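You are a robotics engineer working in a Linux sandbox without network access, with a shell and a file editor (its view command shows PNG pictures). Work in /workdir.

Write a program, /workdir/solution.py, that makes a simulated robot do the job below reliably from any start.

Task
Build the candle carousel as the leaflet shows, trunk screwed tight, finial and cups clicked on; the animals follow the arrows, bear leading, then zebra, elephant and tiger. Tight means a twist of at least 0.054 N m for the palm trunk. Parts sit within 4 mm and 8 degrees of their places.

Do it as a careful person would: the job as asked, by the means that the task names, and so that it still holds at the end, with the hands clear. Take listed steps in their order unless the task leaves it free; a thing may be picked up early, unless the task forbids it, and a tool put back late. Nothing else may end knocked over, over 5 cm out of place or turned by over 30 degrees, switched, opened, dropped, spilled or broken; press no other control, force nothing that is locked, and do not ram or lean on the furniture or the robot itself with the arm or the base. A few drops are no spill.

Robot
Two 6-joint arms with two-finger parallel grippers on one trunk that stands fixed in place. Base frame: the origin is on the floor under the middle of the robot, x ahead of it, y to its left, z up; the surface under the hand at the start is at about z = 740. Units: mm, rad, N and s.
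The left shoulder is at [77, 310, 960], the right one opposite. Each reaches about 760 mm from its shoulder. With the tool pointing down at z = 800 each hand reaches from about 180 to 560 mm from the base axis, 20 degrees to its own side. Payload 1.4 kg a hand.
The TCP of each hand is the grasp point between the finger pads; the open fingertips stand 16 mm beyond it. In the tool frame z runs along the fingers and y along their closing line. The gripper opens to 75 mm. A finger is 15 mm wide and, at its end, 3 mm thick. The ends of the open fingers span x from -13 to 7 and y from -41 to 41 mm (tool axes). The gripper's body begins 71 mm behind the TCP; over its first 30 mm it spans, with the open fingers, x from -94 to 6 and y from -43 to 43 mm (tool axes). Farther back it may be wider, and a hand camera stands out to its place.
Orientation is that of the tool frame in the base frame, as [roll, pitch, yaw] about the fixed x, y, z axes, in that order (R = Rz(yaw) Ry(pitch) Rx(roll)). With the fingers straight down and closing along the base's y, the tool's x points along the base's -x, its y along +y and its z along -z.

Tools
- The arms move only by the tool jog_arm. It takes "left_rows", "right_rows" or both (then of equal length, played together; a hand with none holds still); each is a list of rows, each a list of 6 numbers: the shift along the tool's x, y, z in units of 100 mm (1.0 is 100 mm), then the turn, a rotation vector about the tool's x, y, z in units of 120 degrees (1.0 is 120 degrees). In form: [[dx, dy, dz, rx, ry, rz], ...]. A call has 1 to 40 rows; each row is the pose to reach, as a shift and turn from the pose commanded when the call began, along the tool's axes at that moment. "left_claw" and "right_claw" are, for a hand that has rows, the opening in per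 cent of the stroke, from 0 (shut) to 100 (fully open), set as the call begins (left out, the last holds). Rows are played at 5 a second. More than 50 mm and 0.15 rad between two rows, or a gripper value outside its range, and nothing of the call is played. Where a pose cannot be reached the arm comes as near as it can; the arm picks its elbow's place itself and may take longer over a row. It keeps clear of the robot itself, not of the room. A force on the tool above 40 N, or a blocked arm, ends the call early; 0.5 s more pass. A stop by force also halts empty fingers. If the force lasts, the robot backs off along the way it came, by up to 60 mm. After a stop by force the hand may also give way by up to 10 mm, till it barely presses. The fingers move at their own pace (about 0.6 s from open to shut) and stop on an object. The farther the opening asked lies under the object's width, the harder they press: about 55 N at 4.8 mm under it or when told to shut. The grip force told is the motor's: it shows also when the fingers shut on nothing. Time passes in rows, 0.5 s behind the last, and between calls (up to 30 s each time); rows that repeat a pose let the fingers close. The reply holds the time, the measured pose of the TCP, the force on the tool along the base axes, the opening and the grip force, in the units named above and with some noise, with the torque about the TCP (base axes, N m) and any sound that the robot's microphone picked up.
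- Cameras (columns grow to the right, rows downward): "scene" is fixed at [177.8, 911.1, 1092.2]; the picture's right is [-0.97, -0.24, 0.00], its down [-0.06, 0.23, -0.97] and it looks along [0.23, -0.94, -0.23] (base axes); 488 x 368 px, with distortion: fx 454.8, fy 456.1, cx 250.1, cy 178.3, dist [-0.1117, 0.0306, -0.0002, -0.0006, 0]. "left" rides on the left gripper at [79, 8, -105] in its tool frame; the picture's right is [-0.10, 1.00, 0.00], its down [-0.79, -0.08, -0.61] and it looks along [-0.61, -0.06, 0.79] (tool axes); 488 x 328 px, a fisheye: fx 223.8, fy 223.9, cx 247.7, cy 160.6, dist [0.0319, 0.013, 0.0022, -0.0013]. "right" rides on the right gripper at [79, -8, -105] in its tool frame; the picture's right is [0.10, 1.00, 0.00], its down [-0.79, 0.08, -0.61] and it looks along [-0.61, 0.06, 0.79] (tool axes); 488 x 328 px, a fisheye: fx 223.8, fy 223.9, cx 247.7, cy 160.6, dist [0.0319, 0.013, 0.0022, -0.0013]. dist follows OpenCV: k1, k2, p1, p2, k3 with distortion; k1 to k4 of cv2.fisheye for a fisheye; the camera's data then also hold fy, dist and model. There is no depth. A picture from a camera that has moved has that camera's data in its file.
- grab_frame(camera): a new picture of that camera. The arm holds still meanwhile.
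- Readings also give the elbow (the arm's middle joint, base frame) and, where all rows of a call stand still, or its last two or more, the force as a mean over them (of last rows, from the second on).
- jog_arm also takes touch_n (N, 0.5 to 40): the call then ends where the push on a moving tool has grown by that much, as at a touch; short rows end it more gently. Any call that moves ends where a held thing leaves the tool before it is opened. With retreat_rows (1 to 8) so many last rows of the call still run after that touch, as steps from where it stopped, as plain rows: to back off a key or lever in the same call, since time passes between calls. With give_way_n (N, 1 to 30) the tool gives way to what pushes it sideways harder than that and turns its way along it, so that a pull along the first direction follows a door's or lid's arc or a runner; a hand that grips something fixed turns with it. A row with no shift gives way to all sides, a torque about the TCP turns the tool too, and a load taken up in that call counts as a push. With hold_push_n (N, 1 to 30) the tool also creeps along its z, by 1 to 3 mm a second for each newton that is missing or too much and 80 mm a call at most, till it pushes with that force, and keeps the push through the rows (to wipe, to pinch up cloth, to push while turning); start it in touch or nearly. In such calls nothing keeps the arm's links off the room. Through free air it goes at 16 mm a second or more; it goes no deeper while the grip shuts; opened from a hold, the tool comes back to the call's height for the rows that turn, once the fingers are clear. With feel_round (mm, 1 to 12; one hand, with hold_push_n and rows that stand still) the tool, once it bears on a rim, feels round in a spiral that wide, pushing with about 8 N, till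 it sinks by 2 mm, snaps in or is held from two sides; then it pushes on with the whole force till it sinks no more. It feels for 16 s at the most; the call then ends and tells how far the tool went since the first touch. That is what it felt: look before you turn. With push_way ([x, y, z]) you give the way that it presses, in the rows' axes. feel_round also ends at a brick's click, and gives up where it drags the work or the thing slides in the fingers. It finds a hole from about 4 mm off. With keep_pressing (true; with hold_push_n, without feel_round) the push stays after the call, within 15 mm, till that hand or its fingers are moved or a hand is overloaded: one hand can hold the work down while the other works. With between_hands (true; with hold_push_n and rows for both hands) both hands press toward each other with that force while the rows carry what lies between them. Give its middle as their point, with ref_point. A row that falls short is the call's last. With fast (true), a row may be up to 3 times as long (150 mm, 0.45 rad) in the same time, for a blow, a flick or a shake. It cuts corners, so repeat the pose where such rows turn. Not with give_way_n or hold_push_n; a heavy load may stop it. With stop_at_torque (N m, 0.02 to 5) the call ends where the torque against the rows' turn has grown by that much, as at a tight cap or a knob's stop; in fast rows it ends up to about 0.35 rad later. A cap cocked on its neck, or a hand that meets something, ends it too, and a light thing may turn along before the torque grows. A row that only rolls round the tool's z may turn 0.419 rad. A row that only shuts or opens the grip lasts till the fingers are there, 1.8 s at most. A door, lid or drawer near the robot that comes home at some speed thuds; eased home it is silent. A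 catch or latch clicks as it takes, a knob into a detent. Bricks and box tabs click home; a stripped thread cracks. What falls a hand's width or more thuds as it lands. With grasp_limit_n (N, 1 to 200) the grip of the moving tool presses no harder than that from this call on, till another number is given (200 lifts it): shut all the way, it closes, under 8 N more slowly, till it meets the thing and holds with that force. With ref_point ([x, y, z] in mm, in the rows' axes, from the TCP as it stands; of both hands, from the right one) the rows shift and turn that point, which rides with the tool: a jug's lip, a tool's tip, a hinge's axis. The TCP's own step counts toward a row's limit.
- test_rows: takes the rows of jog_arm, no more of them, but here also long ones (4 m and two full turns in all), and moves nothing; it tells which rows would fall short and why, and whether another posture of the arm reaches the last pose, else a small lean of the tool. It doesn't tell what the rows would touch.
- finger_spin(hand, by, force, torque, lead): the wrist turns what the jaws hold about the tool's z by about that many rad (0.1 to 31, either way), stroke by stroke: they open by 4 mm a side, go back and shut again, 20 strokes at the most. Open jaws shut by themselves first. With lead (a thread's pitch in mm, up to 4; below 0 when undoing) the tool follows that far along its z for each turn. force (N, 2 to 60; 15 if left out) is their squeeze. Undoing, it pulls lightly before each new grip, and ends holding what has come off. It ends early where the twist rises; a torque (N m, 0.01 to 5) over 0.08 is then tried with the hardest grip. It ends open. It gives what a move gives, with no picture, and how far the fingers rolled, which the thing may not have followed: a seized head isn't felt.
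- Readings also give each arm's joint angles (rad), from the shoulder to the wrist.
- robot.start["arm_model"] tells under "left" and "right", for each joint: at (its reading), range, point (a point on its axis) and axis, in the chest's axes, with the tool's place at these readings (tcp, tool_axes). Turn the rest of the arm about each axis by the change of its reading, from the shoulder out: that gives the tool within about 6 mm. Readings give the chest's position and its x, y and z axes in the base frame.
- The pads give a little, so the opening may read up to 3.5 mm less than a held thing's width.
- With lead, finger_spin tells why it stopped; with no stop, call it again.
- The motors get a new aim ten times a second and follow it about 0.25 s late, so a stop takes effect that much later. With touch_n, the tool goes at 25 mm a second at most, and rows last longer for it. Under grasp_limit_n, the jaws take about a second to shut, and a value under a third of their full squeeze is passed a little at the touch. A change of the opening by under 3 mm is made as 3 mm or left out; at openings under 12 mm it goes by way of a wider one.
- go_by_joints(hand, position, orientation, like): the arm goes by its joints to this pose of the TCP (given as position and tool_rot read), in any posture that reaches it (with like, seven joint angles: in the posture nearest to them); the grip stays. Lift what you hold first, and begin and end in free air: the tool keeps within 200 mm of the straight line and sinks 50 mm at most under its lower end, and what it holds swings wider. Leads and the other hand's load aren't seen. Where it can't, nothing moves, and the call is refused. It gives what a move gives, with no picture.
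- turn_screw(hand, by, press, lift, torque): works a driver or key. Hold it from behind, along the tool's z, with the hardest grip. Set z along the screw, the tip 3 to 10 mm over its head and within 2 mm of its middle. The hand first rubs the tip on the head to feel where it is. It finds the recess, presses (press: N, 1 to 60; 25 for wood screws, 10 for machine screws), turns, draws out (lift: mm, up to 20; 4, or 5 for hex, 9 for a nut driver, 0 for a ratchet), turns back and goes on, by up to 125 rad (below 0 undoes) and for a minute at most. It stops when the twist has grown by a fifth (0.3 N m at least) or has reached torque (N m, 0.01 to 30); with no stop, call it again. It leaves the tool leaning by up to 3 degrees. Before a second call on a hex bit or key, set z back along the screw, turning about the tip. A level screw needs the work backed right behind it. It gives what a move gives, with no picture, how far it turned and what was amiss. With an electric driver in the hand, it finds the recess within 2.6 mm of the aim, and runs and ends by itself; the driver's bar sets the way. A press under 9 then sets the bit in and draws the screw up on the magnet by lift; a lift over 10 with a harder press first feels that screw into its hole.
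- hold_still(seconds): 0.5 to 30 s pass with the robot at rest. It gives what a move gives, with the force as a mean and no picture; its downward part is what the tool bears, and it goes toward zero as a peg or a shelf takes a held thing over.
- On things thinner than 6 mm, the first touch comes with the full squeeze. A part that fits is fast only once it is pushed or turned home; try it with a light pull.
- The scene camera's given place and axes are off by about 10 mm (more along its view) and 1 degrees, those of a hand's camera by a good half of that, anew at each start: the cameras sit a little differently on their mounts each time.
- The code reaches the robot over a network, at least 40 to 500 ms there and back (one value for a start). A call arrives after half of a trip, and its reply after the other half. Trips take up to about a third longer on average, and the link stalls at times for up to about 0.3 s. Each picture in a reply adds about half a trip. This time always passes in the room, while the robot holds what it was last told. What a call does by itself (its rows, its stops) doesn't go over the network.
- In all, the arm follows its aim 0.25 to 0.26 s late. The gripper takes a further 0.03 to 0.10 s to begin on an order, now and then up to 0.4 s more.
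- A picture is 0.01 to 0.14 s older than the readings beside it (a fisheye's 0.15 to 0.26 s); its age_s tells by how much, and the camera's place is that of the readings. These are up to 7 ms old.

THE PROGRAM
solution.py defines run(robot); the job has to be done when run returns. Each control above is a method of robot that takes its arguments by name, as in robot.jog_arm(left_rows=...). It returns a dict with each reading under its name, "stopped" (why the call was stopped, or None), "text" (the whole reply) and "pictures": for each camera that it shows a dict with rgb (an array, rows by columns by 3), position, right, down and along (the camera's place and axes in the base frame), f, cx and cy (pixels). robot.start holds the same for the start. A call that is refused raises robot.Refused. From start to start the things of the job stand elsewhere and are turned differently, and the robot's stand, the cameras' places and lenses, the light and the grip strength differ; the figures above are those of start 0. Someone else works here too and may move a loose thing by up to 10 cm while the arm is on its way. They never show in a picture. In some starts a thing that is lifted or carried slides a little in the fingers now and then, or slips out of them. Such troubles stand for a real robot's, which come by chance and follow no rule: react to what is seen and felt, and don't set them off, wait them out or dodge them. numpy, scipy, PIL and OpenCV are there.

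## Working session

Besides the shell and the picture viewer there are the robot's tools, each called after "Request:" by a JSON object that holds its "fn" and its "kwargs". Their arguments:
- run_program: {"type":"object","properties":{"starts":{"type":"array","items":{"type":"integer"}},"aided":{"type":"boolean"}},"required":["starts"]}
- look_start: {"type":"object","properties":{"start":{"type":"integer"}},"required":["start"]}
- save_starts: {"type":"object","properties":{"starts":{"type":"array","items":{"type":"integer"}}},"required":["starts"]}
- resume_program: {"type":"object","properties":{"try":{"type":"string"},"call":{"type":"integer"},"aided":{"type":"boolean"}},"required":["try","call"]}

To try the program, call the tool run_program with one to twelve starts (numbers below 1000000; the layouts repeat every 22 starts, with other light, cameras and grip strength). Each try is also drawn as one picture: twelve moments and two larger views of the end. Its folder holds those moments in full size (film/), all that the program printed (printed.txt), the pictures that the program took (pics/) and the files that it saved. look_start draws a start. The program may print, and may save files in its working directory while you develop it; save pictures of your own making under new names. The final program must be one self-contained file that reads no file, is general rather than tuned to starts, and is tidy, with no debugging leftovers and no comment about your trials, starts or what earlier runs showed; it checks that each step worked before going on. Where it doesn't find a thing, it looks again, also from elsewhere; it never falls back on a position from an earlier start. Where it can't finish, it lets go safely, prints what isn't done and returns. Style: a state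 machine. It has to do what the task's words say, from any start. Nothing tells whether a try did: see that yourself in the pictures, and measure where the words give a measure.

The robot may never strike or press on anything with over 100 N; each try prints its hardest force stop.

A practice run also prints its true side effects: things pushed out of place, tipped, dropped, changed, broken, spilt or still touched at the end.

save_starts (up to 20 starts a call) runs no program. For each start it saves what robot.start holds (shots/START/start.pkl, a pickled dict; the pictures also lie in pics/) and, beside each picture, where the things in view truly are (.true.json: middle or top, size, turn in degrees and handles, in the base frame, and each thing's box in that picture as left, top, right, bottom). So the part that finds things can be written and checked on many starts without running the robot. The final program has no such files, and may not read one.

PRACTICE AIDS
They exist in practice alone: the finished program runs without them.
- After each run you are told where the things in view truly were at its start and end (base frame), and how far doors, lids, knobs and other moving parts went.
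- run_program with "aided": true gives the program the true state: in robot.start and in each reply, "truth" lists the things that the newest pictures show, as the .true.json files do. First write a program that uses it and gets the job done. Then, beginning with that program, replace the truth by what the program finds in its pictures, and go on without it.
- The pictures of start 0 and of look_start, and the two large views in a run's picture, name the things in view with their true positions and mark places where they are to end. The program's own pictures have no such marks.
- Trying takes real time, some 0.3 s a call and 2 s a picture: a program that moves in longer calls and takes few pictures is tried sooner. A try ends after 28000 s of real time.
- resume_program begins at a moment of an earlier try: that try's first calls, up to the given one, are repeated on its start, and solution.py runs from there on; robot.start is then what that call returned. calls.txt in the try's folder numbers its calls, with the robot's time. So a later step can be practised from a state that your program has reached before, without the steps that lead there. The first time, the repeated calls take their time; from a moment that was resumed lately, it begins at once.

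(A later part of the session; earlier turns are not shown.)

```bash
cd /workdir; cat src/h_plan.py
```

```text
# ------------------------------------------------- planning grips and moves

SPINS = rot_z(np.radians(np.arange(0, 360, 10)))
PAD_POINTS = np.array([(0, 0, 3), (0, 0, 7), (1.5, 0, 11)])   # where the pads may meet a part, in the tool's axes
TIP_POINT = np.array([1.5, 0, 13.5])                          # and where they may, if it is thin and lies flat
PICK_SLACK, DROP_SLACK = 14.0, 8.0   # how much wider than a part the fingers stand, mm
LIFTS = (0, 25)                      # the heights over a loose part at which the hand needs room, mm
EXTRA_MOVE = 6.0                     # the cost of setting a part down on the way
AWKWARD = 8.0                        # a part that costs more to pick is first brought nearer
TRAIL = 153.0                        # the towed base swivels about a point this far behind the cup, mm

# The leaflet's steps, and how many parts each takes.
STEPS = {"collar": 1, "turntable": 1, **dict.fromkeys(ANIMALS, 1), "trunk": 1, "crown": 1, "fan": 1, "finial": 1,
         "cup": 4, "candle": 4}

# Where a part is gripped: heights over its underside, and its width there.
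GRIPS = {"collar": ((9, 12), 20), "turntable": ((25,), 20), "trunk": ((60, 50, 38), 17.5), "crown": ((16.5, 19), 16),
         "fan": ((21, 24), 22), "finial": ((15.5,), 20.5), "cup": ((23, 26), 17.5), "candle": ((43, 31), 13),
         **{name: ((24,), 13) for name in ANIMALS}}

THIN_PARTS = (*ANIMALS, "candle")

# A fallen animal is stood up by its ends, a cup also by its dish: the height, the middle and the width of that grip.
END_GRIPS = {"bear": (24, 3.0, 38.5), "zebra": (13.5, -2.0, 31.0), "elephant": (20, 2.5, 39.5), "tiger": (26, 1.7, 41.0),
             "cup": (13, 0.0, 28.0)}
FOOT_GRIP = 5.0, 16.5   # one on its back is taken by the foot: the height and the width of that grip

# The thing that takes a part, how high over its underside, how far the part goes down from its first touch,
# and how much of that it may slide by itself.
FITS = {"collar": ("base", BASE_TOP, 42, 30), "turntable": ("base", 34, 26, 12),
        **{name: ("turntable", POCKET_FLOOR, 7, 0) for name in ANIMALS},
        "trunk": ("turntable", 34, 9, 4), "crown": ("trunk", 70, 60, 45), "fan": ("trunk", 92, 38, 24),
        "finial": ("fan", 29, 9, 1), "cup": ("base", BASE_TOP, 9, 2), "candle": ("cup", 14, 16, 5)}


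class Seat:
    """The place of a part on the thing that takes it."""

    def __init__(self, name, host, offset=(0, 0, 0), yaw=0.0):
        self.name, self.host, self.yaw, self.cost = name, host, yaw, 0.0
        _, height, self.depth, self.slide = FITS[name]
        self.position = height * UP + offset
        self.lifts = self.slide, self.depth + 14

    def thing(self, host=None):
        host = host or self.host
        return Thing(self.name, host.point(self.position), rot_z(host.yaw() + self.yaw))


def pocket(name, turntable, angle):
    """An animal's seat; it faces anticlockwise, as the arrows do."""
    return Seat(name, turntable, POCKET_RADIUS * heading(angle), angle + np.pi / 2)


def free_seats(room, name):
    """The seats that the next part of some name may take."""
    hosts = [thing for thing in room.carousel() if thing.name == FITS[name][0]]
    if name == "turntable":
        return [Seat(name, base, yaw=bearing(base.position - SHOULDER["right"]) + np.pi / 4 - base.yaw()) for base in hosts]
    if name in ANIMALS:
        placed = [thing for thing in room.carousel() if thing.name in ANIMALS]
        angles = [bearing(other.seat.position) + (ANIMALS.index(other.name) - ANIMALS.index(name)) * np.pi / 2 for other in placed]
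        return [pocket(name, hosts[0], angle) for angle in angles[:1] or QUARTERS]
    offsets = STUD_RADIUS * heading(QUARTERS + np.pi / 4) if name == "cup" else np.zeros((1, 3))
    seats = [Seat(name, host, offset) for host in hosts for offset in offsets]
    return [seat for seat in seats
            if all(norm(seat.thing().position - other.position) > 20 for other in room.named(name) if other.seat)]


@cache
def fine_skin(name):
    return np.vstack([solid.skin(2.5) for solid in SHAPES[name].solids])


def pinched(points):
    """The places along the closing line of those of some points, in the tool's axes, that lie between the fingers."""
    x, y, z = points.T
    return y[(z < 16) & (x < FINGER_FRONT) & (x > np.interp(-z, -FINGER[:, 0], FINGER[:, 1]))]


class Holds:
    """Ways to hold a part: its places and axes in the tool's axes, its width, and how poor each way is."""

    def __init__(self, name, positions, axes, widths, costs, spins=SPINS, spare=1.0):
        self.name, self.positions, self.axes, self.widths, self.costs = name, positions, axes, widths, costs
        self.spins, self.spare = spins[:1] if name in ANIMALS else spins, spare

    @classmethod
    @cache
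    def of(cls, name, fallen=False):
        """The usual holds, square to the part."""
        heights, width = GRIPS[name]
        grips = [(height * UP, spin, width, 0.8 * k) for k, height in enumerate(heights)
                 for spin in ((0, np.pi) if name in ANIMALS else (0,))]
        pads = [*PAD_POINTS, TIP_POINT] if fallen and name in THIN_PARTS else PAD_POINTS
        if fallen and name in END_GRIPS:
            height, middle, length = END_GRIPS[name]
            grips += [(np.array([middle, 0, height]), spin, length, 0.0) for spin in (-np.pi / 2, np.pi / 2)]
        if fallen and name in ANIMALS:
            grips += [(FOOT_GRIP[0] * UP, spin, FOOT_GRIP[1], 0.5) for spin in (0, np.pi)]
        rows = [(pad - point @ tool_axes(spin, pitch), tool_axes(spin, pitch).T, width,
                 cost + (pad[2] / 8) ** 2 + 0.8 * (pitch - 0.2) ** 2)
                for point, spin, width, cost in grips for pitch in np.radians(np.arange(-175, 181, 5)) for pad in pads]
        holds = cls(name, *map(np.array, zip(*rows)))
        balls = np.array([hand_balls("right", width + 5) for width in holds.widths])
        gaps = SHAPES[name].distance(((balls[..., :3] - holds.positions[:, None]) @ holds.axes - UP).reshape(-1, 3))
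        spans = np.array([np.ptp(pinched(position + fine_skin(name) @ axes.T)) for position, axes in zip(holds.positions, holds.axes)])
        return holds.only((gaps.reshape(len(rows), -1) > balls[..., 3] * 1.2).all(1) & (spans < holds.widths + 4))

    @classmethod
    def at(cls, part):
        """The usual holds for a part as it rests."""
        return cls.of(part.name, part.axes[2, 2] < 0.7)

    @classmethod
    def stretched(cls, room, part, skip=()):
        """The best holds by the fingers' very ends, askew or from end to end if need be, for a part that is hard to reach."""
        (height, *_), width = GRIPS[part.name]
        leans = slice(7, 68, 3) if part.position[0] > 300 else slice(-45, 31, 5)
        yaw, lean, roll = np.radians(np.mgrid[-90:91:6, leans, -48:49:8].reshape(3, -1))
        tools = tool_axes(yaw, lean) @ rot_z(roll)
        closing, middle = np.abs(tools[:, :, 1] @ part.axes), part.shape.box.mean(0)
        if part.name in ANIMALS:
            grips = [([x, 0, height + 3], np.arccos(closing[:, 1]) / 0.35, abs(x) / 9) for x in (-9, 0, 9)]
            grips += [([END_GRIPS[part.name][1], 0, END_GRIPS[part.name][0] + 1], np.arccos(closing[:, 0]) / 0.2, 0.0),
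                      ([-5, 0, 17], np.arccos(closing[:, 2]) / 0.3, 0.0)]
        elif abs(part.axes[2, 2]) < 0.7 and part.shape.height < 35:
            grips = [(middle, np.abs(tools[:, 2, 1]) / 0.4, 0.0)]
        else:
            grips = [([0, 0, height + 3], np.arcsin(closing[:, 2]) / 0.6, 0.0)]
        rows, pads = [], [*PAD_POINTS[1:], *(PAD_POINTS[-1] + [[0, -4, 0], [0, 4, 0]])]
        pads += [TIP_POINT, TIP_POINT + 2 * UP] * (part.name in THIN_PARTS and bool(part.axes[2, 2] < 0.7))
        for point, askew, cost in grips:
            for pad in pads:
                reached = np.any([arm.solve(part.point(point) - tools @ pad, tools)[1] for arm in room.arms], 0)
                for row in np.flatnonzero(reached & (askew < 1)):
                    axes = tools[row].T @ part.axes
                    between = pinched(pad * [1, 0, 1] + (fine_skin(part.name) - point) @ axes.T)
                    rows.append((pad - axes @ point - [0, (between.min() + between.max()) / 2, 0], axes,
                                 max(width, 3 * np.ceil(np.ptp(between) / 3)),
                                 cost + (pad[2] / 8) ** 2 + abs(pad[1]) + 8 * askew[row] ** 2 + 0.3 * max(np.ptp(between) - width, 0)))
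        if not rows:
            raise Trouble(f"the {part.name} is out of reach", part)
        holds = cls(part.name, *map(np.array, zip(*rows)), SPINS[:1])
        costs = np.full(len(rows), np.inf)
        for chunk in np.array_split(np.argsort(holds.costs), len(rows) // 1000 + 1):
            if np.isfinite(costs).sum() < 100:
                costs[chunk] = holds.only(chunk).rate(room, part, PICK_SLACK, LIFTS, skip).min(0)
        return holds.only(np.argsort(costs)[:30], SPINS) if np.isfinite(costs).any() else cls.at(part)

    def only(self, rows, spins=None):
        return Holds(self.name, self.positions[rows], self.axes[rows], self.widths[rows], self.costs[rows],
                     self.spins if spins is None else spins)

    @classmethod
    def single(cls, held, spins=SPINS, leans=(0.0,)):
        """One settled hold; the part may get to its place with some leans about the fingers' closing line."""
        ones = np.ones(len(leans))
        return cls(held.name, np.outer(ones, held.position), rot_y(np.array(leans)) @ held.axes, held.width * ones,
                   80 * np.abs(leans), spins, spare=0.0)

    def thing(self, row):
        held = Thing(self.name, self.positions[row], self.axes[row])
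        held.width = self.widths[row]
        return held

    def options(self, room, arm, thing, slack, lifts, skip=(), push=0.0):
        """For each hold and each turn about the part's axis: the cost, place and axes of the hand."""
        tools = (thing.axes @ self.spins)[None] @ self.axes.mT[:, None]
        places = thing.position - np.matvec(tools, self.positions[:, None])
        costs = np.where((tools[..., 2, 2] < 0.1) & (tools[..., 2, 0] < 0.75) & (np.abs(tools[..., 2, 1]) < 0.6),
                         10 * tools[..., 2, 1] ** 2 + self.costs[:, None] / 2, np.inf)
        for width in np.unique(self.widths):
            for lift in lifts:
                left = np.isfinite(costs) & (self.widths == width)[:, None]
                costs[left] += room.rate(arm, places[left] + lift * UP, tools[left], width + slack, skip,
                                         push * (lift == lifts[0]), self.spare) / len(lifts)
        return costs, places, tools

    def rate(self, room, thing, slack, lifts, skip=(), push=0.0):
        """For each arm and hold the cost of having the part at a place, and at heights over it."""
        return np.array([self.options(room, arm, thing, slack, lifts, skip, push)[0].min(1) for arm in room.arms])


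def rests_for(room, part, ways=None):
    """Poses in which a part can be set down on the table; unless its axes are given, upright or on the way there."""
    ways = ways or attitudes(part.name)[:1 if part.axes[2, 2] > 0.9 else 6]
    return [resting(part.name, spot, rot_z(yaw) @ axes) for spot in room.free_spots(part) for axes in ways
            for yaw in (np.arange(7) * 2 * np.pi / 7 if part.name in ANIMALS or axes[2, 2] < 0.9 else [0.0])]


def shunning(holds, shunned):
    """Extra costs for the holds that resemble those that have failed."""
    costs = np.zeros((len(SIDES), len(holds.axes)))
    for side, held in shunned:
        costs[SIDES.index(side)] += 3 * np.exp(-(norm(turn_between(holds.axes, held.axes[None])) / 0.25) ** 2)
    return costs


def plan_transfer(room, part, seats, shunned):
    """The first move of the best way to bring a part to one of some seats, over rests on the table if need be.

    Gives the part, the arm, the hold and where the part is to go.
    """
    holds = Holds.at(part)
    start = holds.rate(room, part, PICK_SLACK, LIFTS) + shunning(holds, shunned)
    if start.min() > AWKWARD and (part not in room.fetched or np.isinf(start.min())):
        return plan_fetch(room, part, shunned)
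    stops, by_ends = list(seats), np.where(holds.widths > GRIPS[part.name][1], np.inf, 0)
    costs = [holds.rate(room, seat.thing(), DROP_SLACK, seat.lifts, [part]) + seat.cost + by_ends for seat in seats]
    onward = np.min(costs, 0)
    if (start + onward).min() > start.min() + onward.min() + EXTRA_MOVE:
        rests = rests_for(room, part)
        at_rest = np.array([holds.rate(room, rest, PICK_SLACK, LIFTS, [part]) for rest in rests])
        for _ in range(3):
            to_go = (at_rest + onward).min((1, 2)) + EXTRA_MOVE
            onward = np.minimum(onward, (at_rest + to_go[:, None, None]).min(0))
        stops += rests
        costs += list(at_rest + to_go[:, None, None])
    total = start + np.array(costs)
    stop, side, row = np.unravel_index(total.argmin(), total.shape)
    trace("plan", part.name, part.position, total.min(), "start", start[side, row], SIDES[side], yp(holds.axes[row].T), holds.positions[row], "->", stops[stop].thing().position if stop < len(seats) else ("rest", stops[stop].position))
    if not np.isfinite(onward.min()):
        raise Trouble(f"no hand can reach the place for the {part.name}", seats[0].host)
    if not np.isfinite(total.min()):
        return plan_fetch(room, part, shunned)
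    return part, room.arms[side], holds.thing(row), stops[stop]


def plan_fetch(room, part, shunned, waiting=()):
    """The move that brings a part, as it rests, to a handy spot; or the same for a loose part that is in its way."""
    holds = Holds.stretched(room, part)
    start = holds.rate(room, part, PICK_SLACK, LIFTS) + shunning(holds, shunned)
    if not np.isfinite(start.min()):
        return plan_fetch(room, in_the_way(room, part, waiting), shunned, (*waiting, part))
    rests = rests_for(room, part, [part.axes if abs(part.axes[2, 2]) < 0.9 else np.diag(np.sign([1, *part.axes[[2, 2], 2]]))])
    total = np.array([start + holds.rate(room, rest, DROP_SLACK, np.add(LIFTS, 1), [part]) for rest in rests])
    for stop in np.argsort(total.min((1, 2)))[:8]:
        total[stop] += Holds.at(part).rate(room, rests[stop], PICK_SLACK, LIFTS, [part]).min() - 100
    stop, side, row = np.unravel_index(total.argmin(), total.shape)
    trace("fetch", part.name, part.position, total.min() + 100, "start", start[side, row], SIDES[side], "width", holds.widths[row], "hold", holds.costs[row], "->", rests[stop].position)
    if not np.isfinite(total.min()):
        raise Trouble(f"no hand can bring the {part.name} nearer", part)
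    return part, room.arms[side], holds.thing(row), rests[stop]


def in_the_way(room, part, waiting):
    """A loose part that keeps the hands from another; tall ones are moved only if nothing else helps."""
    loose = [thing for thing in room.things if thing.name in STEPS and not thing.seat and thing not in (part, *waiting)]
    for movable in ([thing for thing in loose if thing.shape.height < 50], loose):
        holds = Holds.stretched(room, part, movable)
        if np.isfinite(holds.rate(room, part, PICK_SLACK, LIFTS, movable).min()):
            near = [thing for thing in movable if norm(thing.position - part.position) < 260]
            return max(near, key=lambda thing: holds.only([0]).rate(room, part, PICK_SLACK, LIFTS, set(movable) - {thing}).min())
    raise Trouble(f"no hand can get at the {part.name}", part)


def stranded(room):
    """A loose part that the carousel will make hard to get at by the time that its turn comes, or None."""
    base, later = room.named("base")[0], Room(room.arms)
    later.clutter, built = room.clutter, []
    for name, height, names in (("turntable", 34, (*ANIMALS, "trunk")), ("trunk", 68, ("crown",)), ("crown", 138, ("fan",)),
                                ("fan", 160, ("finial",)), ("finial", 189, ("cup", "candle"))):
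        built.append(Thing(name, base.position + height * UP, shape=MANNED_TURNTABLE if name == "turntable" else None))
        later.things = built + [thing for thing in room.things if thing.name not in [other.name for other in built]]
        for part in room.things:
            if part.name in names and not part.seat and part not in room.fetched:
                if Holds.at(part).rate(later, part, PICK_SLACK, LIFTS).min() > AWKWARD - 3:
                    before, after = (Holds.stretched(r, part).rate(r, part, PICK_SLACK, LIFTS).min() for r in (room, later))
                    if before + 1 < after:
                        return part
    return None


def price_pockets(room, seats):
    """Charges each of the bear's seats with the trouble that the animals behind it will then give."""
    for k, name in enumerate(ANIMALS[1:], 1):
        for animal in room.named(name):
            holds = Holds.of(name)
            start = holds.rate(room, animal, PICK_SLACK, LIFTS)
            for seat in seats:
                behind = pocket(name, seat.host, bearing(seat.position) - k * np.pi / 2)
                seat.cost += min((start + holds.rate(room, behind.thing(), DROP_SLACK, behind.lifts)).min(), EXTRA_MOVE + 4)


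def plan_grip(room, part, push, shunned):
    """The arm and the hold that suit best for pushing down on a seated part."""
    holds = Holds.of(part.name)
    costs = holds.rate(room, part, DROP_SLACK, (0, 14), push=push) + shunning(holds, shunned)
    side, row = np.unravel_index(costs.argmin(), costs.shape)
    trace("grip plan", part.name, costs.min(), SIDES[side], yp(holds.axes[row].T), holds.positions[row])
    if not np.isfinite(costs.min()):
        raise Trouble(f"no hand can push on the {part.name}", part)
    return room.arms[side], holds.thing(row)


def plan_strokes(room, trunk, push):
    """The arm, the hold, the hand's first axes and the angle of the longest clockwise stroke about the trunk."""
    holds = Holds.of("trunk")
    costs, _, tools = map(np.array, zip(*(holds.options(room, arm, trunk, PICK_SLACK, (0,), push=push) for arm in room.arms)))
    costs[:, np.abs(holds.axes[:, 2, 2]) < 0.75] = np.inf
    for steps in (11, 8, 5):
        along = sum(np.roll(costs, k, 2) for k in range(steps + 1))
        best = side, row, _ = np.unravel_index(along.argmin(), along.shape)
        if np.isfinite(along[best]):
            trace("strokes", SIDES[side], yp(tools[best]), holds.positions[row], steps, along[best] / (steps + 1))
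            return room.arms[side], holds.thing(row), tools[best], steps * 2 * np.pi / len(SPINS)
    raise Trouble("no hand has room to turn the trunk", trunk)


def plan_tow(room, base):
    """The clicked cup and the free shift by which the base is best drawn into handy range."""
    cups = [cup for cup in room.named("cup") if cup.fast]
    ways, lengths = heading(np.radians(np.arange(160, 270, 10))), np.arange(0, 150, 10.0)
    places = base.position + ways[:, None] * lengths[:, None]
    leeway = room.leeway(places[:, :, None] + 98 * heading(np.arange(36) * np.pi / 18), room.carousel()).min(2)
    free = np.logical_and.accumulate(leeway > np.minimum(leeway[:, :1] - 3, 25), 1)
    askew = np.array([np.arccos(ways @ unit((cup.position - base.position) * [1, 1, 0])) for cup in cups])
    costs = np.where(free, np.maximum(range_of(places) - HANDY_RANGE, 0), np.inf) + lengths * (0.2 + askew[..., None] ** 2)
    cup, way, length = np.unravel_index(costs.argmin(), costs.shape)
    return cups[cup], ways[way] * lengths[length]


def towed(base, cup, shift):
    """Where the base gets to when a cup on it is drawn along a straight line."""
    lead = bearing(cup.position - base.position)
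    askew = wrap(lead - bearing(shift))
    swing = rot_z(2 * np.arctan(np.tan(askew / 2) * np.exp(-norm(shift) / TRAIL)) - askew)
    return base.moved(cup.position + shift + swing @ (base.position - cup.position), swing @ base.axes)
```

```bash
cd /workdir; cat src/m_main.py
```

```text
# ------------------------------------------------------------ the state machine

CLICK_PUSHES = {"finial": (22.0, 28.0, 32.0), "cup": (27.0, 34.0, 34.0)}   # N
RUNNING_PUSH = 7.0    # N; keeps the turntable still while the trunk's thread runs
TIGHT_PUSH = 24.0     # N; under it the turntable turns along only at a twist of some 0.09 N m
PATIENCE = 18         # attempts at one step

# The left hand's poses for the survey (x, y, z, and yaw, pitch and roll in degrees); the right hand mirrors them.
TOUR = np.array([(290, 330, 960, 0, -12, 0), (420, 330, 950, 0, 0, 0), (550, 320, 950, 0, 22, 0), (520, 200, 960, -20, 30, 25),
                 (400, 230, 950, -80, 5, 0), (300, 130, 950, -30, -5, 0), (430, 110, 960, -25, 8, -20), (550, 100, 960, -20, 42, 0),
                 (420, 170, 950, 30, 18, 15), (370, 170, 960, 70, 5, -10), (330, 270, 1000, 0, 30, -25),
                 (300, 20, 1000, -35, 25, 20), (400, 0, 980, -60, 35, 0), (470, 260, 1090, 0, 35, 0)], float)
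TABLE_LOW, TABLE_HIGH = np.array([140.0, -600]), np.array([800.0, 300])
SEARCH_SPOTS = np.array([(x, y, TABLE) for y in (-390, -220, -20, 150) for x in (290, 450, 620)])


class Builder:
    """Each state is a method that gives the next state; any trouble leads to recover."""

    def __init__(self, robot):
        self.link = Link(robot)
        self.room = Room(self.link.arms)
        self.hands = {arm.side: Hand(arm, self.room) for arm in self.link.arms}
        self.hand = self.hands["right"]   # the one at work
        self.part = self.held = self.target = self.trouble = None
        self.last_seen, self.unchecked, self.shunned, self.attempts = None, None, [], 0

    def run(self):
        state = self.survey
        while state:
            try:
                state = state()
            except Trouble as trouble:
                print(f"{state.__name__}: {trouble}")
                self.trouble, self.attempts = trouble, self.attempts + 1
                state = self.recover if self.attempts < PATIENCE else self.finish

    def put_to_work(self, side):
        self.hand = self.hands[side]
        self.hand.partner().park()
        return self.hand

    def look_at(self, point, count, thing=None):
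        return self.put_to_work("left" if point[1] > 0 else "right").overview(point, count, thing)

    def step_done(self):
        self.held, self.shunned, self.attempts = None, [], 0
        for arm in self.room.arms:
            arm.caution = 0.0
        return self.choose

    def chart(self, place=None, span=170):
        """Pictures the table about a place, or all of it."""
        if place is None:
            shots = [shot for spot in SEARCH_SPOTS for shot in self.look_at(spot, 2 + self.attempts % 2)]
            return Chart(shots, TABLE_LOW, TABLE_HIGH, thorough=True)
        spot = np.r_[place[:2], TABLE + 10]
        return Chart(self.look_at(spot, 4), spot[:2] - span, spot[:2] + span, thorough=True)

    def survey(self):
        """Pictures the table with both hands, calibrates the arms by these pictures and finds the things."""
        room, shots = self.room, []
        calibrations = [arm.calibration for arm in room.arms]
        for arm in room.arms:
            arm.measure_mount(self.link.robot.start)
            arm.anchor()
            arm.swing(PARK[arm.side], PARK_AXES)
        for arm, mirror in zip(room.arms, (-1, 1)):
            for pose in TOUR * [1, mirror, 1, mirror, 1, mirror]:
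                arm.swing(pose[:3], tool_axes(*np.radians(pose[3:])))
                shots.append(arm.look())
            arm.swing(PARK[arm.side], PARK_AXES)
        calibrate(shots, calibrations)
        for calibration in calibrations:
            calibration.table_hue = table_hue([shot for shot in shots if shot.side == calibration.side])
        room.things = []
        take_stock(room, Chart(shots, TABLE_LOW, TABLE_HIGH), BIG_THINGS, rise=3)
        if not (room.named("base") and room.named("rack")):
            raise Trouble("the base or the rack is not in sight")
        level_by(room.things, shots, calibrations)
        take_stock(room, Chart(shots, TABLE_LOW, TABLE_HIGH), SMALL_THINGS)
        refit_all(room.things, shots, 2.5)
        level_by(room.things, shots, calibrations)
        room.clutter = Clutter(shots, room.things)
        for arm in room.arms:
            arm.locate()
            arm.anchor()
        return self.step_done()

    def choose(self):
        """Takes up the first of the leaflet's steps that is not done."""
        room, base = self.room, self.room.named("base")[0]
        if self.attempts >= PATIENCE:
            return self.finish
        for name, count in STEPS.items():
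            seated = [part for part in room.named(name) if part.seat]
            loose = [part for part in room.named(name) if not part.seat]
            self.part = next((part for part in seated if name in PROUD and not part.fast), None)
            if self.part:
                return self.screw if name == "trunk" else self.click
            if len(seated) < count:
                too_far = name == "cup" and len(seated) >= 2 and range_of(base.position) > FAR_RANGE
                stuck = self.attempts > PATIENCE / 3 and any(cup.fast for cup in room.named("cup"))
                if (too_far or stuck) and norm(plan_tow(room, base)[1]):
                    return self.tow
                if len(seated) + len(loose) < count and (self.last_seen is not None or not loose):
                    return self.search
                self.part = min(loose, key=lambda part: norm(part.position - base.position))
                return self.plan
        return self.inspect

    def plan(self):
        """Settles the next move; as the carousel grows, parts that it would hem in are brought forward."""
        room, seats = self.room, free_seats(self.room, self.part.name)
        if self.part.name == "bear" and len(seats) > 1:
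            price_pockets(room, seats)
        early = self.part.name in ("turntable", "trunk") and self.attempts < PATIENCE / 2 and stranded(room)
        self.part, arm, self.held, self.target = (plan_fetch(room, early, self.shunned) if early
                                                  else plan_transfer(room, self.part, seats, self.shunned))
        self.put_to_work(arm.side)
        return self.pick

    def pick(self):
        self.hand.pick(self.part, self.held)
        return self.insert if isinstance(self.target, Seat) else self.set_down

    def set_down(self):
        self.room.fetched.append(self.hand.set_down(self.target))
        self.held, self.attempts = None, self.attempts + 1
        return self.choose

    def insert(self):
        clicks = self.link.clicks
        self.hand.insert(self.target)
        self.part = self.hand.release()
        self.seat_part(self.target)
        self.part.fast = self.link.clicks > clicks and self.part.name in CLICK_PUSHES
        return self.verify

    def seat_part(self, seat):
        part = self.part
        if part.name == "turntable":
            seat.yaw = part.yaw() - seat.host.yaw()
        part.seat, part.shape = seat, SEATED_SHAPES.get(part.name, part.shape)
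        part.take(seat.thing())

    def verify(self):
        """Lets go of a seated part and, unless it was heard to click home, sees that it sits well."""
        part = self.part
        self.hand.leave(part, self.held.width + DROP_SLACK)
        sits = (part.fast and part.name in CLICK_PUSHES) or sight_on_seat(self.room, part, part.seat, self.hand.views_here())[1]
        return self.step_done() if sits else self.look_again

    def look_again(self):
        """Looks from more sides at a part that may not sit well; if it is seen amiss or elsewhere, it counts as loose."""
        room, part = self.room, self.part
        seen, sits = sight_on_seat(room, part, part.seat, self.look_at(part.middle(), 4, part))
        for place in (part.position, None):
            seen = seen or next(iter(self.chart(place, 220).find([part.name], room.others(part))), None)
        if seen is None:
            print(f"the {part.name} is hard to make out on its seat, but it lies nowhere else")
        if sits or seen is None:
            return self.step_done()
        part.seat, part.fast, part.sought, part.shape = None, False, True, SHAPES[part.name]
        part.take(seen)
        raise Trouble(f"the {part.name} does not sit well")

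    def click(self):
        """Grips a seated cup or finial anew and pushes it down till it is heard to click."""
        pushes = CLICK_PUSHES[self.part.name]
        arm, self.held = plan_grip(self.room, self.part, pushes[-1], self.shunned)
        self.put_to_work(arm.side).grasp(self.part, self.held, DROP_SLACK, (0, 14))
        clicks = self.link.clicks
        for push in pushes:
            arm.follow(np.tile(arm.true_joints, (5, 1)), push)
            trace("pushed", push, arm.tcp - arm.goal[0], arm.force, self.link.clicks - clicks)
            if self.link.clicks > clicks:
                self.part.fast = True
                return self.verify
        raise Trouble(f"the {self.part.name} does not click")

    def screw(self):
        """Runs the trunk down, stroke by stroke, then turns on under a hard push till the turntable goes along."""
        arm, self.held, axes, angle = plan_strokes(self.room, self.part, TIGHT_PUSH)
        hand, opening = self.put_to_work(arm.side), self.held.width + PICK_SLACK
        centre = hand.grasp(self.part, self.held, PICK_SLACK, LIFTS, (self.part.axes.T @ axes @ self.held.axes)[None]).position
        push = RUNNING_PUSH
        for _ in range(int(14 * np.pi / angle)):
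            follow_turntable(self.room, [arm.look()])
            hand.swivel(centre, -angle, push)
            arm.grip(opening)
            hand.swivel(centre, angle)
            went_along = follow_turntable(self.room, [arm.look()]) < -angle / 2
            if went_along and push == TIGHT_PUSH:
                self.part.fast = True
                return self.verify
            push = TIGHT_PUSH if went_along else push
            arm.settle(1.0, 1)
            hand.close_on(self.held, opening)
        raise Trouble("the trunk does not get tight")

    def tow(self):
        """Draws the carousel nearer by a clicked cup, so that the far studs come within reach."""
        room, base = self.room, self.room.named("base")[0]
        self.attempts += 1
        self.part, shift = plan_tow(room, base)
        arm, self.held = plan_grip(room, self.part, 0.0, self.shunned)
        hand = self.put_to_work(arm.side)
        hand.grasp(self.part, self.held, DROP_SLACK, (0, 14))
        start, path = arm.tcp, arm.line(arm.tcp + shift, arm.goal[1], 6)
        free = np.logical_and.accumulate(room.clear(arm, path, arm.width + DROP_SLACK, skip=room.carousel()))
        if not free.any():
            raise Trouble("no room to draw the carousel nearer")
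        arm.follow(path[free], learn=False)
        arm.relax()
        trace("towed", shift, arm.tcp - start, free.mean())
        room.correct(base, towed(base, self.part, (arm.tcp - start) * [1, 1, 0]))
        hand.leave(self.part, self.held.width + DROP_SLACK)
        relocate(room, base, hand.views_here())
        self.held = None
        return self.choose

    def search(self):
        """Looks for what is missing: around the place where it was last seen, else all over the table."""
        room, place, self.last_seen = self.room, self.last_seen, None
        count = len(room.things)
        take_stock(room, self.chart(place), BIG_THINGS + SMALL_THINGS)
        self.attempts += 3 * (place is None and len(room.things) == count)
        return self.choose

    def find_carousel(self):
        self.picture_carousel()
        return self.choose

    def picture_carousel(self):
        """Finds the base anew, and how far the turntable has turned; gives the pictures."""
        room, base = self.room, self.room.named("base")[0]
        shots = self.look_at(base.point([0, 0, 40]), 5)
        loose = [thing for thing in room.things if thing not in room.carousel()]
        seen = sight(room, base, shots) or next(iter(Chart(shots, base.position[:2] - 230, base.position[:2] + 230).find(["base"], loose)), None)
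        if seen is None:
            raise Lost(base)
        room.correct(base, seen.moved(axes=rot_z(base.yaw() + wrap(seen.yaw() - base.yaw(), np.pi / 2))))
        for turntable in room.named("turntable"):
            if turntable.seat:
                follow_turntable(room, shots)
                guesses = [(turntable.moved(axes=rot_z(angle) @ turntable.axes), doubt(1, 0.1, 0.6)) for angle in (0, -0.3, 0.3, -0.6, 0.6)]
                room.correct(turntable, best_fit(guesses, shots, room.others(turntable)))
        return shots

    def recover(self):
        """Frees the hand after a trouble, and takes note of what has gone astray."""
        room, arm, lost = self.room, self.hand.arm, self.trouble.thing
        if room.clutter is None:
            return self.survey
        self.link.call("hold_still", seconds=0.5)
        if self.held and (not lost or lost.sought):
            self.shunned.append((arm.side, self.held))
        if arm.held and is_empty(arm, arm.held):
            print(f"the {arm.held.name} has slipped out of the fingers")
            part, arm.held = arm.load(), None
            if isinstance(self.target, Seat) and norm((part.position - self.target.thing().position)[:2]) < 8:
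                self.part = part
                room.things.append(part)
                self.seat_part(self.target)
                return self.verify
            self.last_seen = part.middle()
        self.free_hand()
        self.held = None
        if self.attempts % 3 == 0:
            self.hand.park()
        if lost in room.carousel():
            return self.find_carousel
        if lost in room.things:
            room.things.remove(lost)
            self.last_seen = lost.middle()
        return self.choose

    def free_hand(self):
        """Sets a held part down where that is easiest, as it hangs if need be, or opens the fingers."""
        room, arm = self.room, self.hand.arm
        if arm.held:
            self.hand.partner().park()
            rests = rests_for(room, self.part) + [self.part]
            askew = rests_for(room, self.part, [arm.load().axes])
            costs = [Holds.single(arm.held, leans=DROP_LEANS).options(room, arm, rest, DROP_SLACK, LIFTS)[0].min()
                     + norm(rest.position - arm.tcp) / 100 + 5 * (rest.axes[2, 2] < 0.9) + 30 * (rest in askew) for rest in rests + askew]
            self.hand.set_down((rests + askew)[np.argmin(costs + np.random.default_rng().uniform(0, self.attempts, len(costs)))])
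        elif self.held and arm.width < self.held.width + 3:
            arm.relax()
            arm.grip(self.held.width + DROP_SLACK)

    def inspect(self):
        """Looks the finished carousel over for parts that have come out of their seats."""
        if self.unchecked is None:
            shots = self.picture_carousel()
            self.unchecked = [part for part in self.room.carousel() if part.name in (*ANIMALS, "candle")
                              and not sight_on_seat(self.room, part, part.seat, shots)[1]]
        if not self.unchecked:
            return self.finish
        self.part = self.unchecked.pop()
        return self.look_again

    def finish(self):
        """Takes the hands clear, and tells what is left undone."""
        steps = (self.free_hand, self.free_hand, self.hand.let_go, self.hand.partner().park, self.hand.park)
        for step in steps if self.room.clutter else ():
            try:
                step()
            except Trouble as trouble:
                print(f"finish: {trouble}")
        done = Counter(part.name for part in self.room.things if part.seat and (part.fast or part.name not in PROUD))
        undone = Counter(STEPS) - done
        print("not done: " + ", ".join(undone.elements()) if undone else "the carousel is built")


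def run(robot):
    Builder(robot).run()
```

```bash
cd /workdir; cat src/k_hand.py
```

```text
# ------------------------------------------------------ picking and placing

PECKS = np.array([[0, 0, 0], [0, 0, 0]] + [radius * heading(2.4 * k) for k, radius in enumerate(np.linspace(1.0, 3.0, 7))])
FRESH_GRIP = np.diag([0.8, 0.4, 0.8, 0.01, 0.03, 0.01]) ** 2   # doubts about a held part, in the tool's axes
STEADY_GRIP = np.diag([0.5, 0.3, 0.5, 0.01, 0.02, 0.01]) ** 2
SLID_GRIP = np.diag([3.0, 0.4, 3.0, 0.02, 0.2, 0.02]) ** 2
SEAT_LEANS = (0.0, -0.04, 0.04)   # by which a part may be off the upright as it is put in or set down, rad
DROP_LEANS = (*SEAT_LEANS, -0.1, 0.1, -0.2, 0.2)
SEEKING_PUSH = 5.0                  # N; for a part that has caught on the edge of its seat
ARMS_APART = 2.5 ** 2 * np.eye(3)   # the doubt about one hand's pictures in the other's frame


def is_empty(arm, held):
    """Whether the fingers stand too close to have a part between them."""
    return arm.width < GRIPS[held.name][1] - 6


class Hand:
    """The moves of one arm with the parts."""

    def __init__(self, arm, room):
        self.arm, self.room = arm, room

    def partner(self):
        return Hand(self.room.arms[self.arm is self.room.arms[0]], self.room)

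    def look(self):
        shot = self.arm.look()
        for finial in self.room.named("finial"):
            if finial.fast:
                shot.covered |= blade_mask(shot, finial.seat.host)
        return shot

    def travel(self, joints):
        """Goes by a free way; where the robot does not go on, comes back by it."""
        arm = self.arm
        start, path = arm.true_joints, Route(self.room, arm, joints).path()
        try:
            arm.follow(path, learn=len(path) < 12)
        except FellShort:
            done = norm((path - arm.true_joints) * Route.LEVERS).argmin()
            arm.follow(np.vstack([path[:done][::-1], start]), learn=False)
            raise

    def go(self, position, axes, opening=None):
        """Goes to a pose, with the fingers no wider on the way than they need be."""
        arm = self.arm
        goal, reached = arm.solve(position, axes)
        if not reached:
            raise OutOfReach(f"the {arm.side} hand cannot reach {np.round(position)}")
        if opening is not None and opening < arm.width - 3:
            arm.grip(opening)
        try:
            self.travel(goal)
        except FellShort:
            self.travel(goal)
        if opening is not None and opening > arm.width + 3:
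            arm.grip(opening)

    def park(self):
        if norm(self.arm.tcp - PARK[self.arm.side]) > 30:
            self.go(PARK[self.arm.side], PARK_AXES)
            self.arm.anchor()

    def side_views(self, position, axes, opening=None):
        """Yields pictures from both sides of a pose, as far as there is room."""
        arm = self.arm
        across = unit(axes[:, 1] * [1, 1, 0])
        across = across if across @ (arm.tcp - position) > 0 else -across
        inward = unit((SHOULDER[arm.side] - position) * [1, 1, 0])
        steps = [[side, up, pull] for side in (45, 30) for up in (30, 55, 10) for pull in (0, 35)]
        for way in (across, -across):
            places = arm.within_reach(position + steps @ np.array([way, UP, inward]), axes[None], EASY_REACH)
            joints, usable = arm.solve(places, axes[None])
            usable &= self.room.clear(arm, joints, opening or arm.width, arm.held, margin=8)
            with suppress(OutOfReach):
                if usable.any():
                    self.go(places[usable.argmax()], axes, opening)
                    yield self.look()

    def views(self, position, axes, opening=None):
        """Pictures from both sides of a pose, and then from the pose itself or, if that is far out, from just before it."""
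        arm, shots = self.arm, list(self.side_views(position, axes, opening))
        places = arm.within_reach(position, axes, np.array([EASY_REACH, 10, 7, 4]))
        free = self.room.clear(arm, arm.solve(places, axes[None])[0], opening or arm.width, arm.held, margin=4)
        self.go(places[free.argmax() if free.any() else -1], axes, opening)
        return shots + [self.look()]

    def views_of(self, target, count, rating):
        """Pictures of a point from farther off and from several sides."""
        shots = []
        for position, axes in self.room.viewpoints(self.arm, target, count, rating):
            with suppress(OutOfReach):
                self.go(position, axes, WIDE_OPEN)
                shots.append(self.look())
        return shots

    def overview(self, target, count, thing=None):
        """Pictures of a point from above, and so that little hides a thing there."""
        def rating(cameras):
            hidden = self.room.hidden_share(cameras, thing, target, self.room.others(thing)) if thing else 0
            return np.abs(norm(cameras - target) - 220) / 50 + 8 * np.maximum(0.7 - unit(cameras - target)[:, 2], 0) + 8 * hidden

        return self.views_of(target, count, rating)

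    def watch(self, worker, host=None):
        """Pictures from the side of what the other hand holds, and of the thing that is to take it."""
        room, load = self.room, worker.load()
        target = (load.position + load.middle()) / 2

        def rating(cameras):
            sights = unit(cameras - target)
            hidden = room.hidden_share(cameras, load, target, room.things)
            hidden += room.hidden_share(cameras, host, target, room.others(host)) if host else 0
            askew = 1 - np.abs(sights @ worker.tool[:, 1])
            return norm(cameras - target) / 60 + 10 * (sights[:, 2] - 0.3) ** 2 + 4 * askew + 7 * hidden

        shots = self.views_of(target, 2 if host else 1, rating)
        self.park()
        for shot in shots:
            trace("watched from", norm(shot.place - target), unit(shot.place - target) @ worker.tool, "elev", np.degrees(np.arcsin(unit(shot.place - target)[2])))
            shot.covered |= hand_mask(shot, worker, 3, [np.sign((shot.place - worker.tcp) @ worker.tool[:, 1])])
            shot.doubt = ARMS_APART
        return shots

    def pose_for(self, held, thing, slack, lifts, spins=SPINS, leans=(0.0,), like=None):
        """The handiest pose in which the hand has a part, held so, at a place; if need be, much like some axes."""
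        costs, places, tools = Holds.single(held, spins, leans).options(self.room, self.arm, thing, slack, lifts)
        if not np.isfinite(costs.min()):
            raise Trouble(f"no room for the {self.arm.side} hand at the {thing.name}")
        best = np.unravel_index((costs + (0 if like is None else 10 * norm(norm(tools - like)))).argmin(), costs.shape)
        return places[best], tools[best]

    def over(self, position, axes, least, width):
        """The lowest place over a pose, but at least so high, where the hand has ample room; else the roomiest."""
        arm, more = self.arm, np.arange(0, 41, 8.0)
        places = arm.within_reach(position + np.outer(least + more, UP), axes[None])
        joints, reached = arm.solve(places, axes[None])
        gaps = self.room.gaps(arm, joints, width)[0].min(1)
        return places[np.where(np.logical_and.accumulate(reached & (gaps > 1)), gaps.clip(0, 11) - more / 20, -9).argmax()]

    def rise(self, least):
        self.arm.glide(self.over(self.arm.tcp, self.arm.goal[1], least, self.arm.width), pace=9)

    def look_in_hand(self, shot, prior, watched=()):
        """Finds how the held part sits in the fingers, from the hand's own picture and those of the other hand."""
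        held, to_room = self.arm.held, np.kron(np.eye(2), shot.tool)
        due, gripped = (pose.moved(shot.tcp + shot.tool @ pose.position, shot.tool @ pose.axes) for pose in (held, held.gripped))
        loose = linalg.block_diag(shot.doubt, 0.03 ** 2 * np.outer(due.axes[:, 2], due.axes[:, 2]) * (held.name in FOLDS))
        sight = np.r_[unit(due.middle() - shot.place) @ shot.tool, 0, 0, 0]
        guesses = [(due, SLID_GRIP if watched else prior), (gripped, SLID_GRIP), (due, 3 * SLID_GRIP)]
        guesses += [(due, SLID_GRIP + 9 ** 2 * np.outer(sight, sight))] * bool(watched)
        seen = best_fit([(pose, to_room @ spread @ to_room.T + loose) for pose, spread in guesses], [shot, *watched],
                        self.room.things, shot.tcp + 6 * shot.tool[:, 2])
        trace("in hand", self.arm.width, (seen.position - due.position) @ shot.tool, np.degrees(turn_between(due.axes, seen.axes)) @ shot.tool, seen.match, "views", len(watched), "total", (seen.position - gripped.position) @ shot.tool, np.degrees(turn_between(gripped.axes, seen.axes)) @ shot.tool[:, 1])
        if seen.match > GOOD_MATCH:
            held.take(seen.moved((seen.position - shot.tcp) @ shot.tool, shot.tool.T @ seen.axes))

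    def close_on(self, held, opening):
        """Shuts the fingers, and makes sure that they have met the part."""
        self.arm.grip(0)
        if is_empty(self.arm, held) or self.arm.width > held.width + 3:
            width = self.arm.width
            self.arm.grip(opening)
            raise Trouble(f"the fingers shut to {width:.0f} mm on the {held.name}")

    def grasp(self, part, held, slack, lifts, spins=SPINS):
        """Looks at a part from near by and grips it; notes in held how it then sits, and gives its pose as seen."""
        arm, opening = self.arm, held.width + slack
        position, axes = self.pose_for(held, part, slack, lifts, spins)
        shots = self.overview(part.middle(), 2, part) if part.sought and not part.seat else []
        shots += self.views(self.over(position, axes, lifts[-1], opening), axes, opening)
        upward, seen = part.axes[:, 2], relocate(self.room, part, shots)
        last = fit(seen, shots[-1:], doubt(1.0), self.room.others(part))
        if not part.seat and last.evidence > 12 and last.match < 0.7 * seen.match:
            raise Lost(part)
        if upward @ seen.axes[:, 2] < 0.85:
            raise Trouble(f"the {part.name} lies otherwise than it seemed")
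        position, axes = self.pose_for(held, part, slack, lifts, spins, SEAT_LEANS, axes)
        position = seen.point((position - part.position) @ part.axes)
        if norm(turn_between(axes, arm.goal[1])) > 0.1 or norm((position - arm.tcp)[:2]) > 6:
            self.go(self.over(position, axes, lifts[-1], opening), axes)
        arm.glide(arm.within_reach(position + lifts[-1] * UP, axes), axes)
        arm.glide(position, pace=9)
        arm.settle(0.8)
        tcp, tool = arm.tcp, arm.tool
        self.close_on(held, opening)
        trace("gripped", part.name, tcp - position, arm.width, arm.tcp - tcp, yp(tool))
        planned = axes.T @ part.axes
        held.position = held.position + ((seen.position - tcp) @ tool - held.position) * [1, 0, 1]
        held.axes = rot_y(turn_between(planned, tool.T @ seen.axes)[1]) @ planned
        held.gripped = copy(held)
        return seen

    def pick(self, part, held):
        arm = self.arm
        self.grasp(part, held, PICK_SLACK, LIFTS)
        arm.held = held
        self.room.things.remove(part)
        self.rise(LIFTS[-1])
        self.look_in_hand(self.look(), FRESH_GRIP)

    def release(self):
        """Lets go of the held part, and gives it at its place in the room."""
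        arm = self.arm
        arm.relax()
        part, opening, arm.held = arm.load(), arm.held.width + DROP_SLACK, None
        self.room.things.append(part)
        arm.grip(opening)
        return part

    def set_down(self, rest):
        """Sets the held part on the table, and gives it there."""
        arm = self.arm
        position, axes = self.pose_for(arm.held, rest, DROP_SLACK, LIFTS, leans=DROP_LEANS)
        self.go(arm.within_reach(position + LIFTS[-1] * UP, axes), axes)
        self.look_in_hand(self.look(), STEADY_GRIP, self.partner().watch(arm))
        with suppress(Trouble):
            position, axes = self.pose_for(arm.held, rest, DROP_SLACK, LIFTS, leans=DROP_LEANS, like=axes)
        if norm(turn_between(axes, arm.goal[1])) > 0.25:
            self.go(arm.within_reach(position + LIFTS[-1] * UP, axes), axes)
        load = arm.held.moved(position + axes @ arm.held.position, axes @ arm.held.axes)
        position = position + (rest.bounds()[0][2] - load.bounds()[0][2]) * UP
        arm.glide(arm.within_reach(position + 10 * UP, axes), axes)
        arm.glide(arm.within_reach(position - 0.5 * UP, axes), pace=4)
        part = self.release()
        righted = turn(np.cross(part.axes[:, 2], rest.axes[:, 2])) @ part.axes
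        part.take(rest.moved(np.r_[part.position[:2], rest.position[2]], righted))
        self.rise(LIFTS[-1])
        return part

    def let_go(self):
        """Lowers whatever is still held as far as there is room, and opens."""
        arm = self.arm
        if arm.held:
            with suppress(Trouble):
                self.lower(TABLE, arm.held)
            self.release()
            self.rise(LIFTS[-1])

    def measure_over(self, host, position, axes):
        """Holds the part over the thing that is to take it, finds how it sits, and gives that thing as seen."""
        shots = self.views(position, axes)
        watched = self.partner().watch(self.arm, host)
        seen = relocate(self.room, host, shots + watched)
        for shot in watched:
            align(self.room, shot, host, seen)
        shots[-1].doubt = seen.covariance[:3, :3]
        self.look_in_hand(shots[-1], STEADY_GRIP, watched)
        return seen

    def insert(self, seat):
        """Brings the held part over its seat, tries it there till it goes in, and lowers it as far as the hand has room."""
        arm, need = self.arm, min(seat.depth - seat.slide, 8)
        spins = rot_z(QUARTERS) if seat.name == "turntable" else SPINS
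        for offset in PECKS:
            try:
                position, planned = self.pose_for(arm.held, seat.thing(), DROP_SLACK, seat.lifts, spins, SEAT_LEANS)
            except Trouble:
                position, planned = self.pose_for(arm.held.gripped, seat.thing(), DROP_SLACK, seat.lifts, spins, DROP_LEANS)
            host = self.measure_over(seat.host, position + seat.lifts[-1] * UP, planned)
            axes = self.pose_for(arm.held, seat.thing(host), DROP_SLACK, seat.lifts, spins, SEAT_LEANS, planned)[1]
            if norm(turn_between(planned, axes)) > 0.12:
                continue
            rim = host.point(seat.position + seat.depth * UP) + offset
            touch = rim - axes @ arm.held.position
            skid = arm.skid(touch, axes, rim)
            if (self.peck(touch - 0.9 * skid / max(norm(skid) / 1.2, 1), axes, need)
                    and self.lower(touch[2] - seat.depth) < max(seat.depth / 2, 8)):
                return
            arm.glide(arm.within_reach(touch + 14 * UP, axes), pace=6, learn=False)
        raise Trouble(f"the {seat.name} does not go in")

    def peck(self, touch, axes, need):
        """Goes down past the place where the held part first touches; tells whether it went in."""
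        arm, inside = self.arm, touch[2] - need / 2 - 0.5
        arm.glide(arm.within_reach(touch + 9 * UP, axes), axes)
        arm.glide(touch + 3 * UP, pace=6)
        arm.settle(0.6)
        before = arm.tcp - touch  # DBG
        arm.glide(touch - (need + 1) * UP, pace=4, learn=False)
        trace("peck", arm.held.name, yp(axes), arm.skid(touch, axes, touch), before, "to", arm.tcp - touch, arm.force, "IN" if arm.tcp[2] < inside else "MISS")
        if arm.tcp[2] > inside:
            arm.nudge(SEEKING_PUSH)
            trace("press", arm.held.name, "to", arm.tcp - touch, arm.force, "IN2" if arm.tcp[2] < inside else "MISS2")
        return arm.tcp[2] < inside

    def lower(self, height, load=None):
        """Goes straight down toward a height, as far as the hand and some load have room; gives by how much it is held up."""
        arm = self.arm
        start = np.r_[arm.tcp[:2], arm.goal[0][2]]
        if start[2] > height + 1:
            places = np.linspace(start, np.r_[start[:2], height], int((start[2] - height) / 5) + 2)[1:]
            path, free = arm.solve(places, arm.goal[1][None])
            free = np.logical_and.accumulate(free & self.room.clear(arm, path, arm.held.width + DROP_SLACK, load))
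            if free.any():
                arm.follow(path[free], learn=False)
            trace("lowered to", arm.tcp[2] - height, arm.tcp[2] - arm.goal[0][2], arm.force)
        return arm.tcp[2] - arm.goal[0][2]

    def swivel(self, centre, angle, push=0.0):
        """Turns the hand about an upright axis."""
        position, axes = self.arm.goal
        swings = rot_z(np.linspace(0, angle, int(abs(angle) / 0.11) + 2))
        self.arm.follow(self.arm.solve(centre + swings @ (position - centre), swings @ axes)[0], push, learn=False)

    def leave(self, part, opening):
        """Opens and rises from a seated part."""
        arm = self.arm
        if arm.width < opening - 3:
            arm.relax()
            arm.grip(opening)
        self.rise(max(part.seat.lifts[-1] - max(arm.tcp[2] - part.position[2] - GRIPS[part.name][0][0], 0), 12))

    def views_here(self):
        return [self.look(), *self.side_views(*self.arm.goal)]
```

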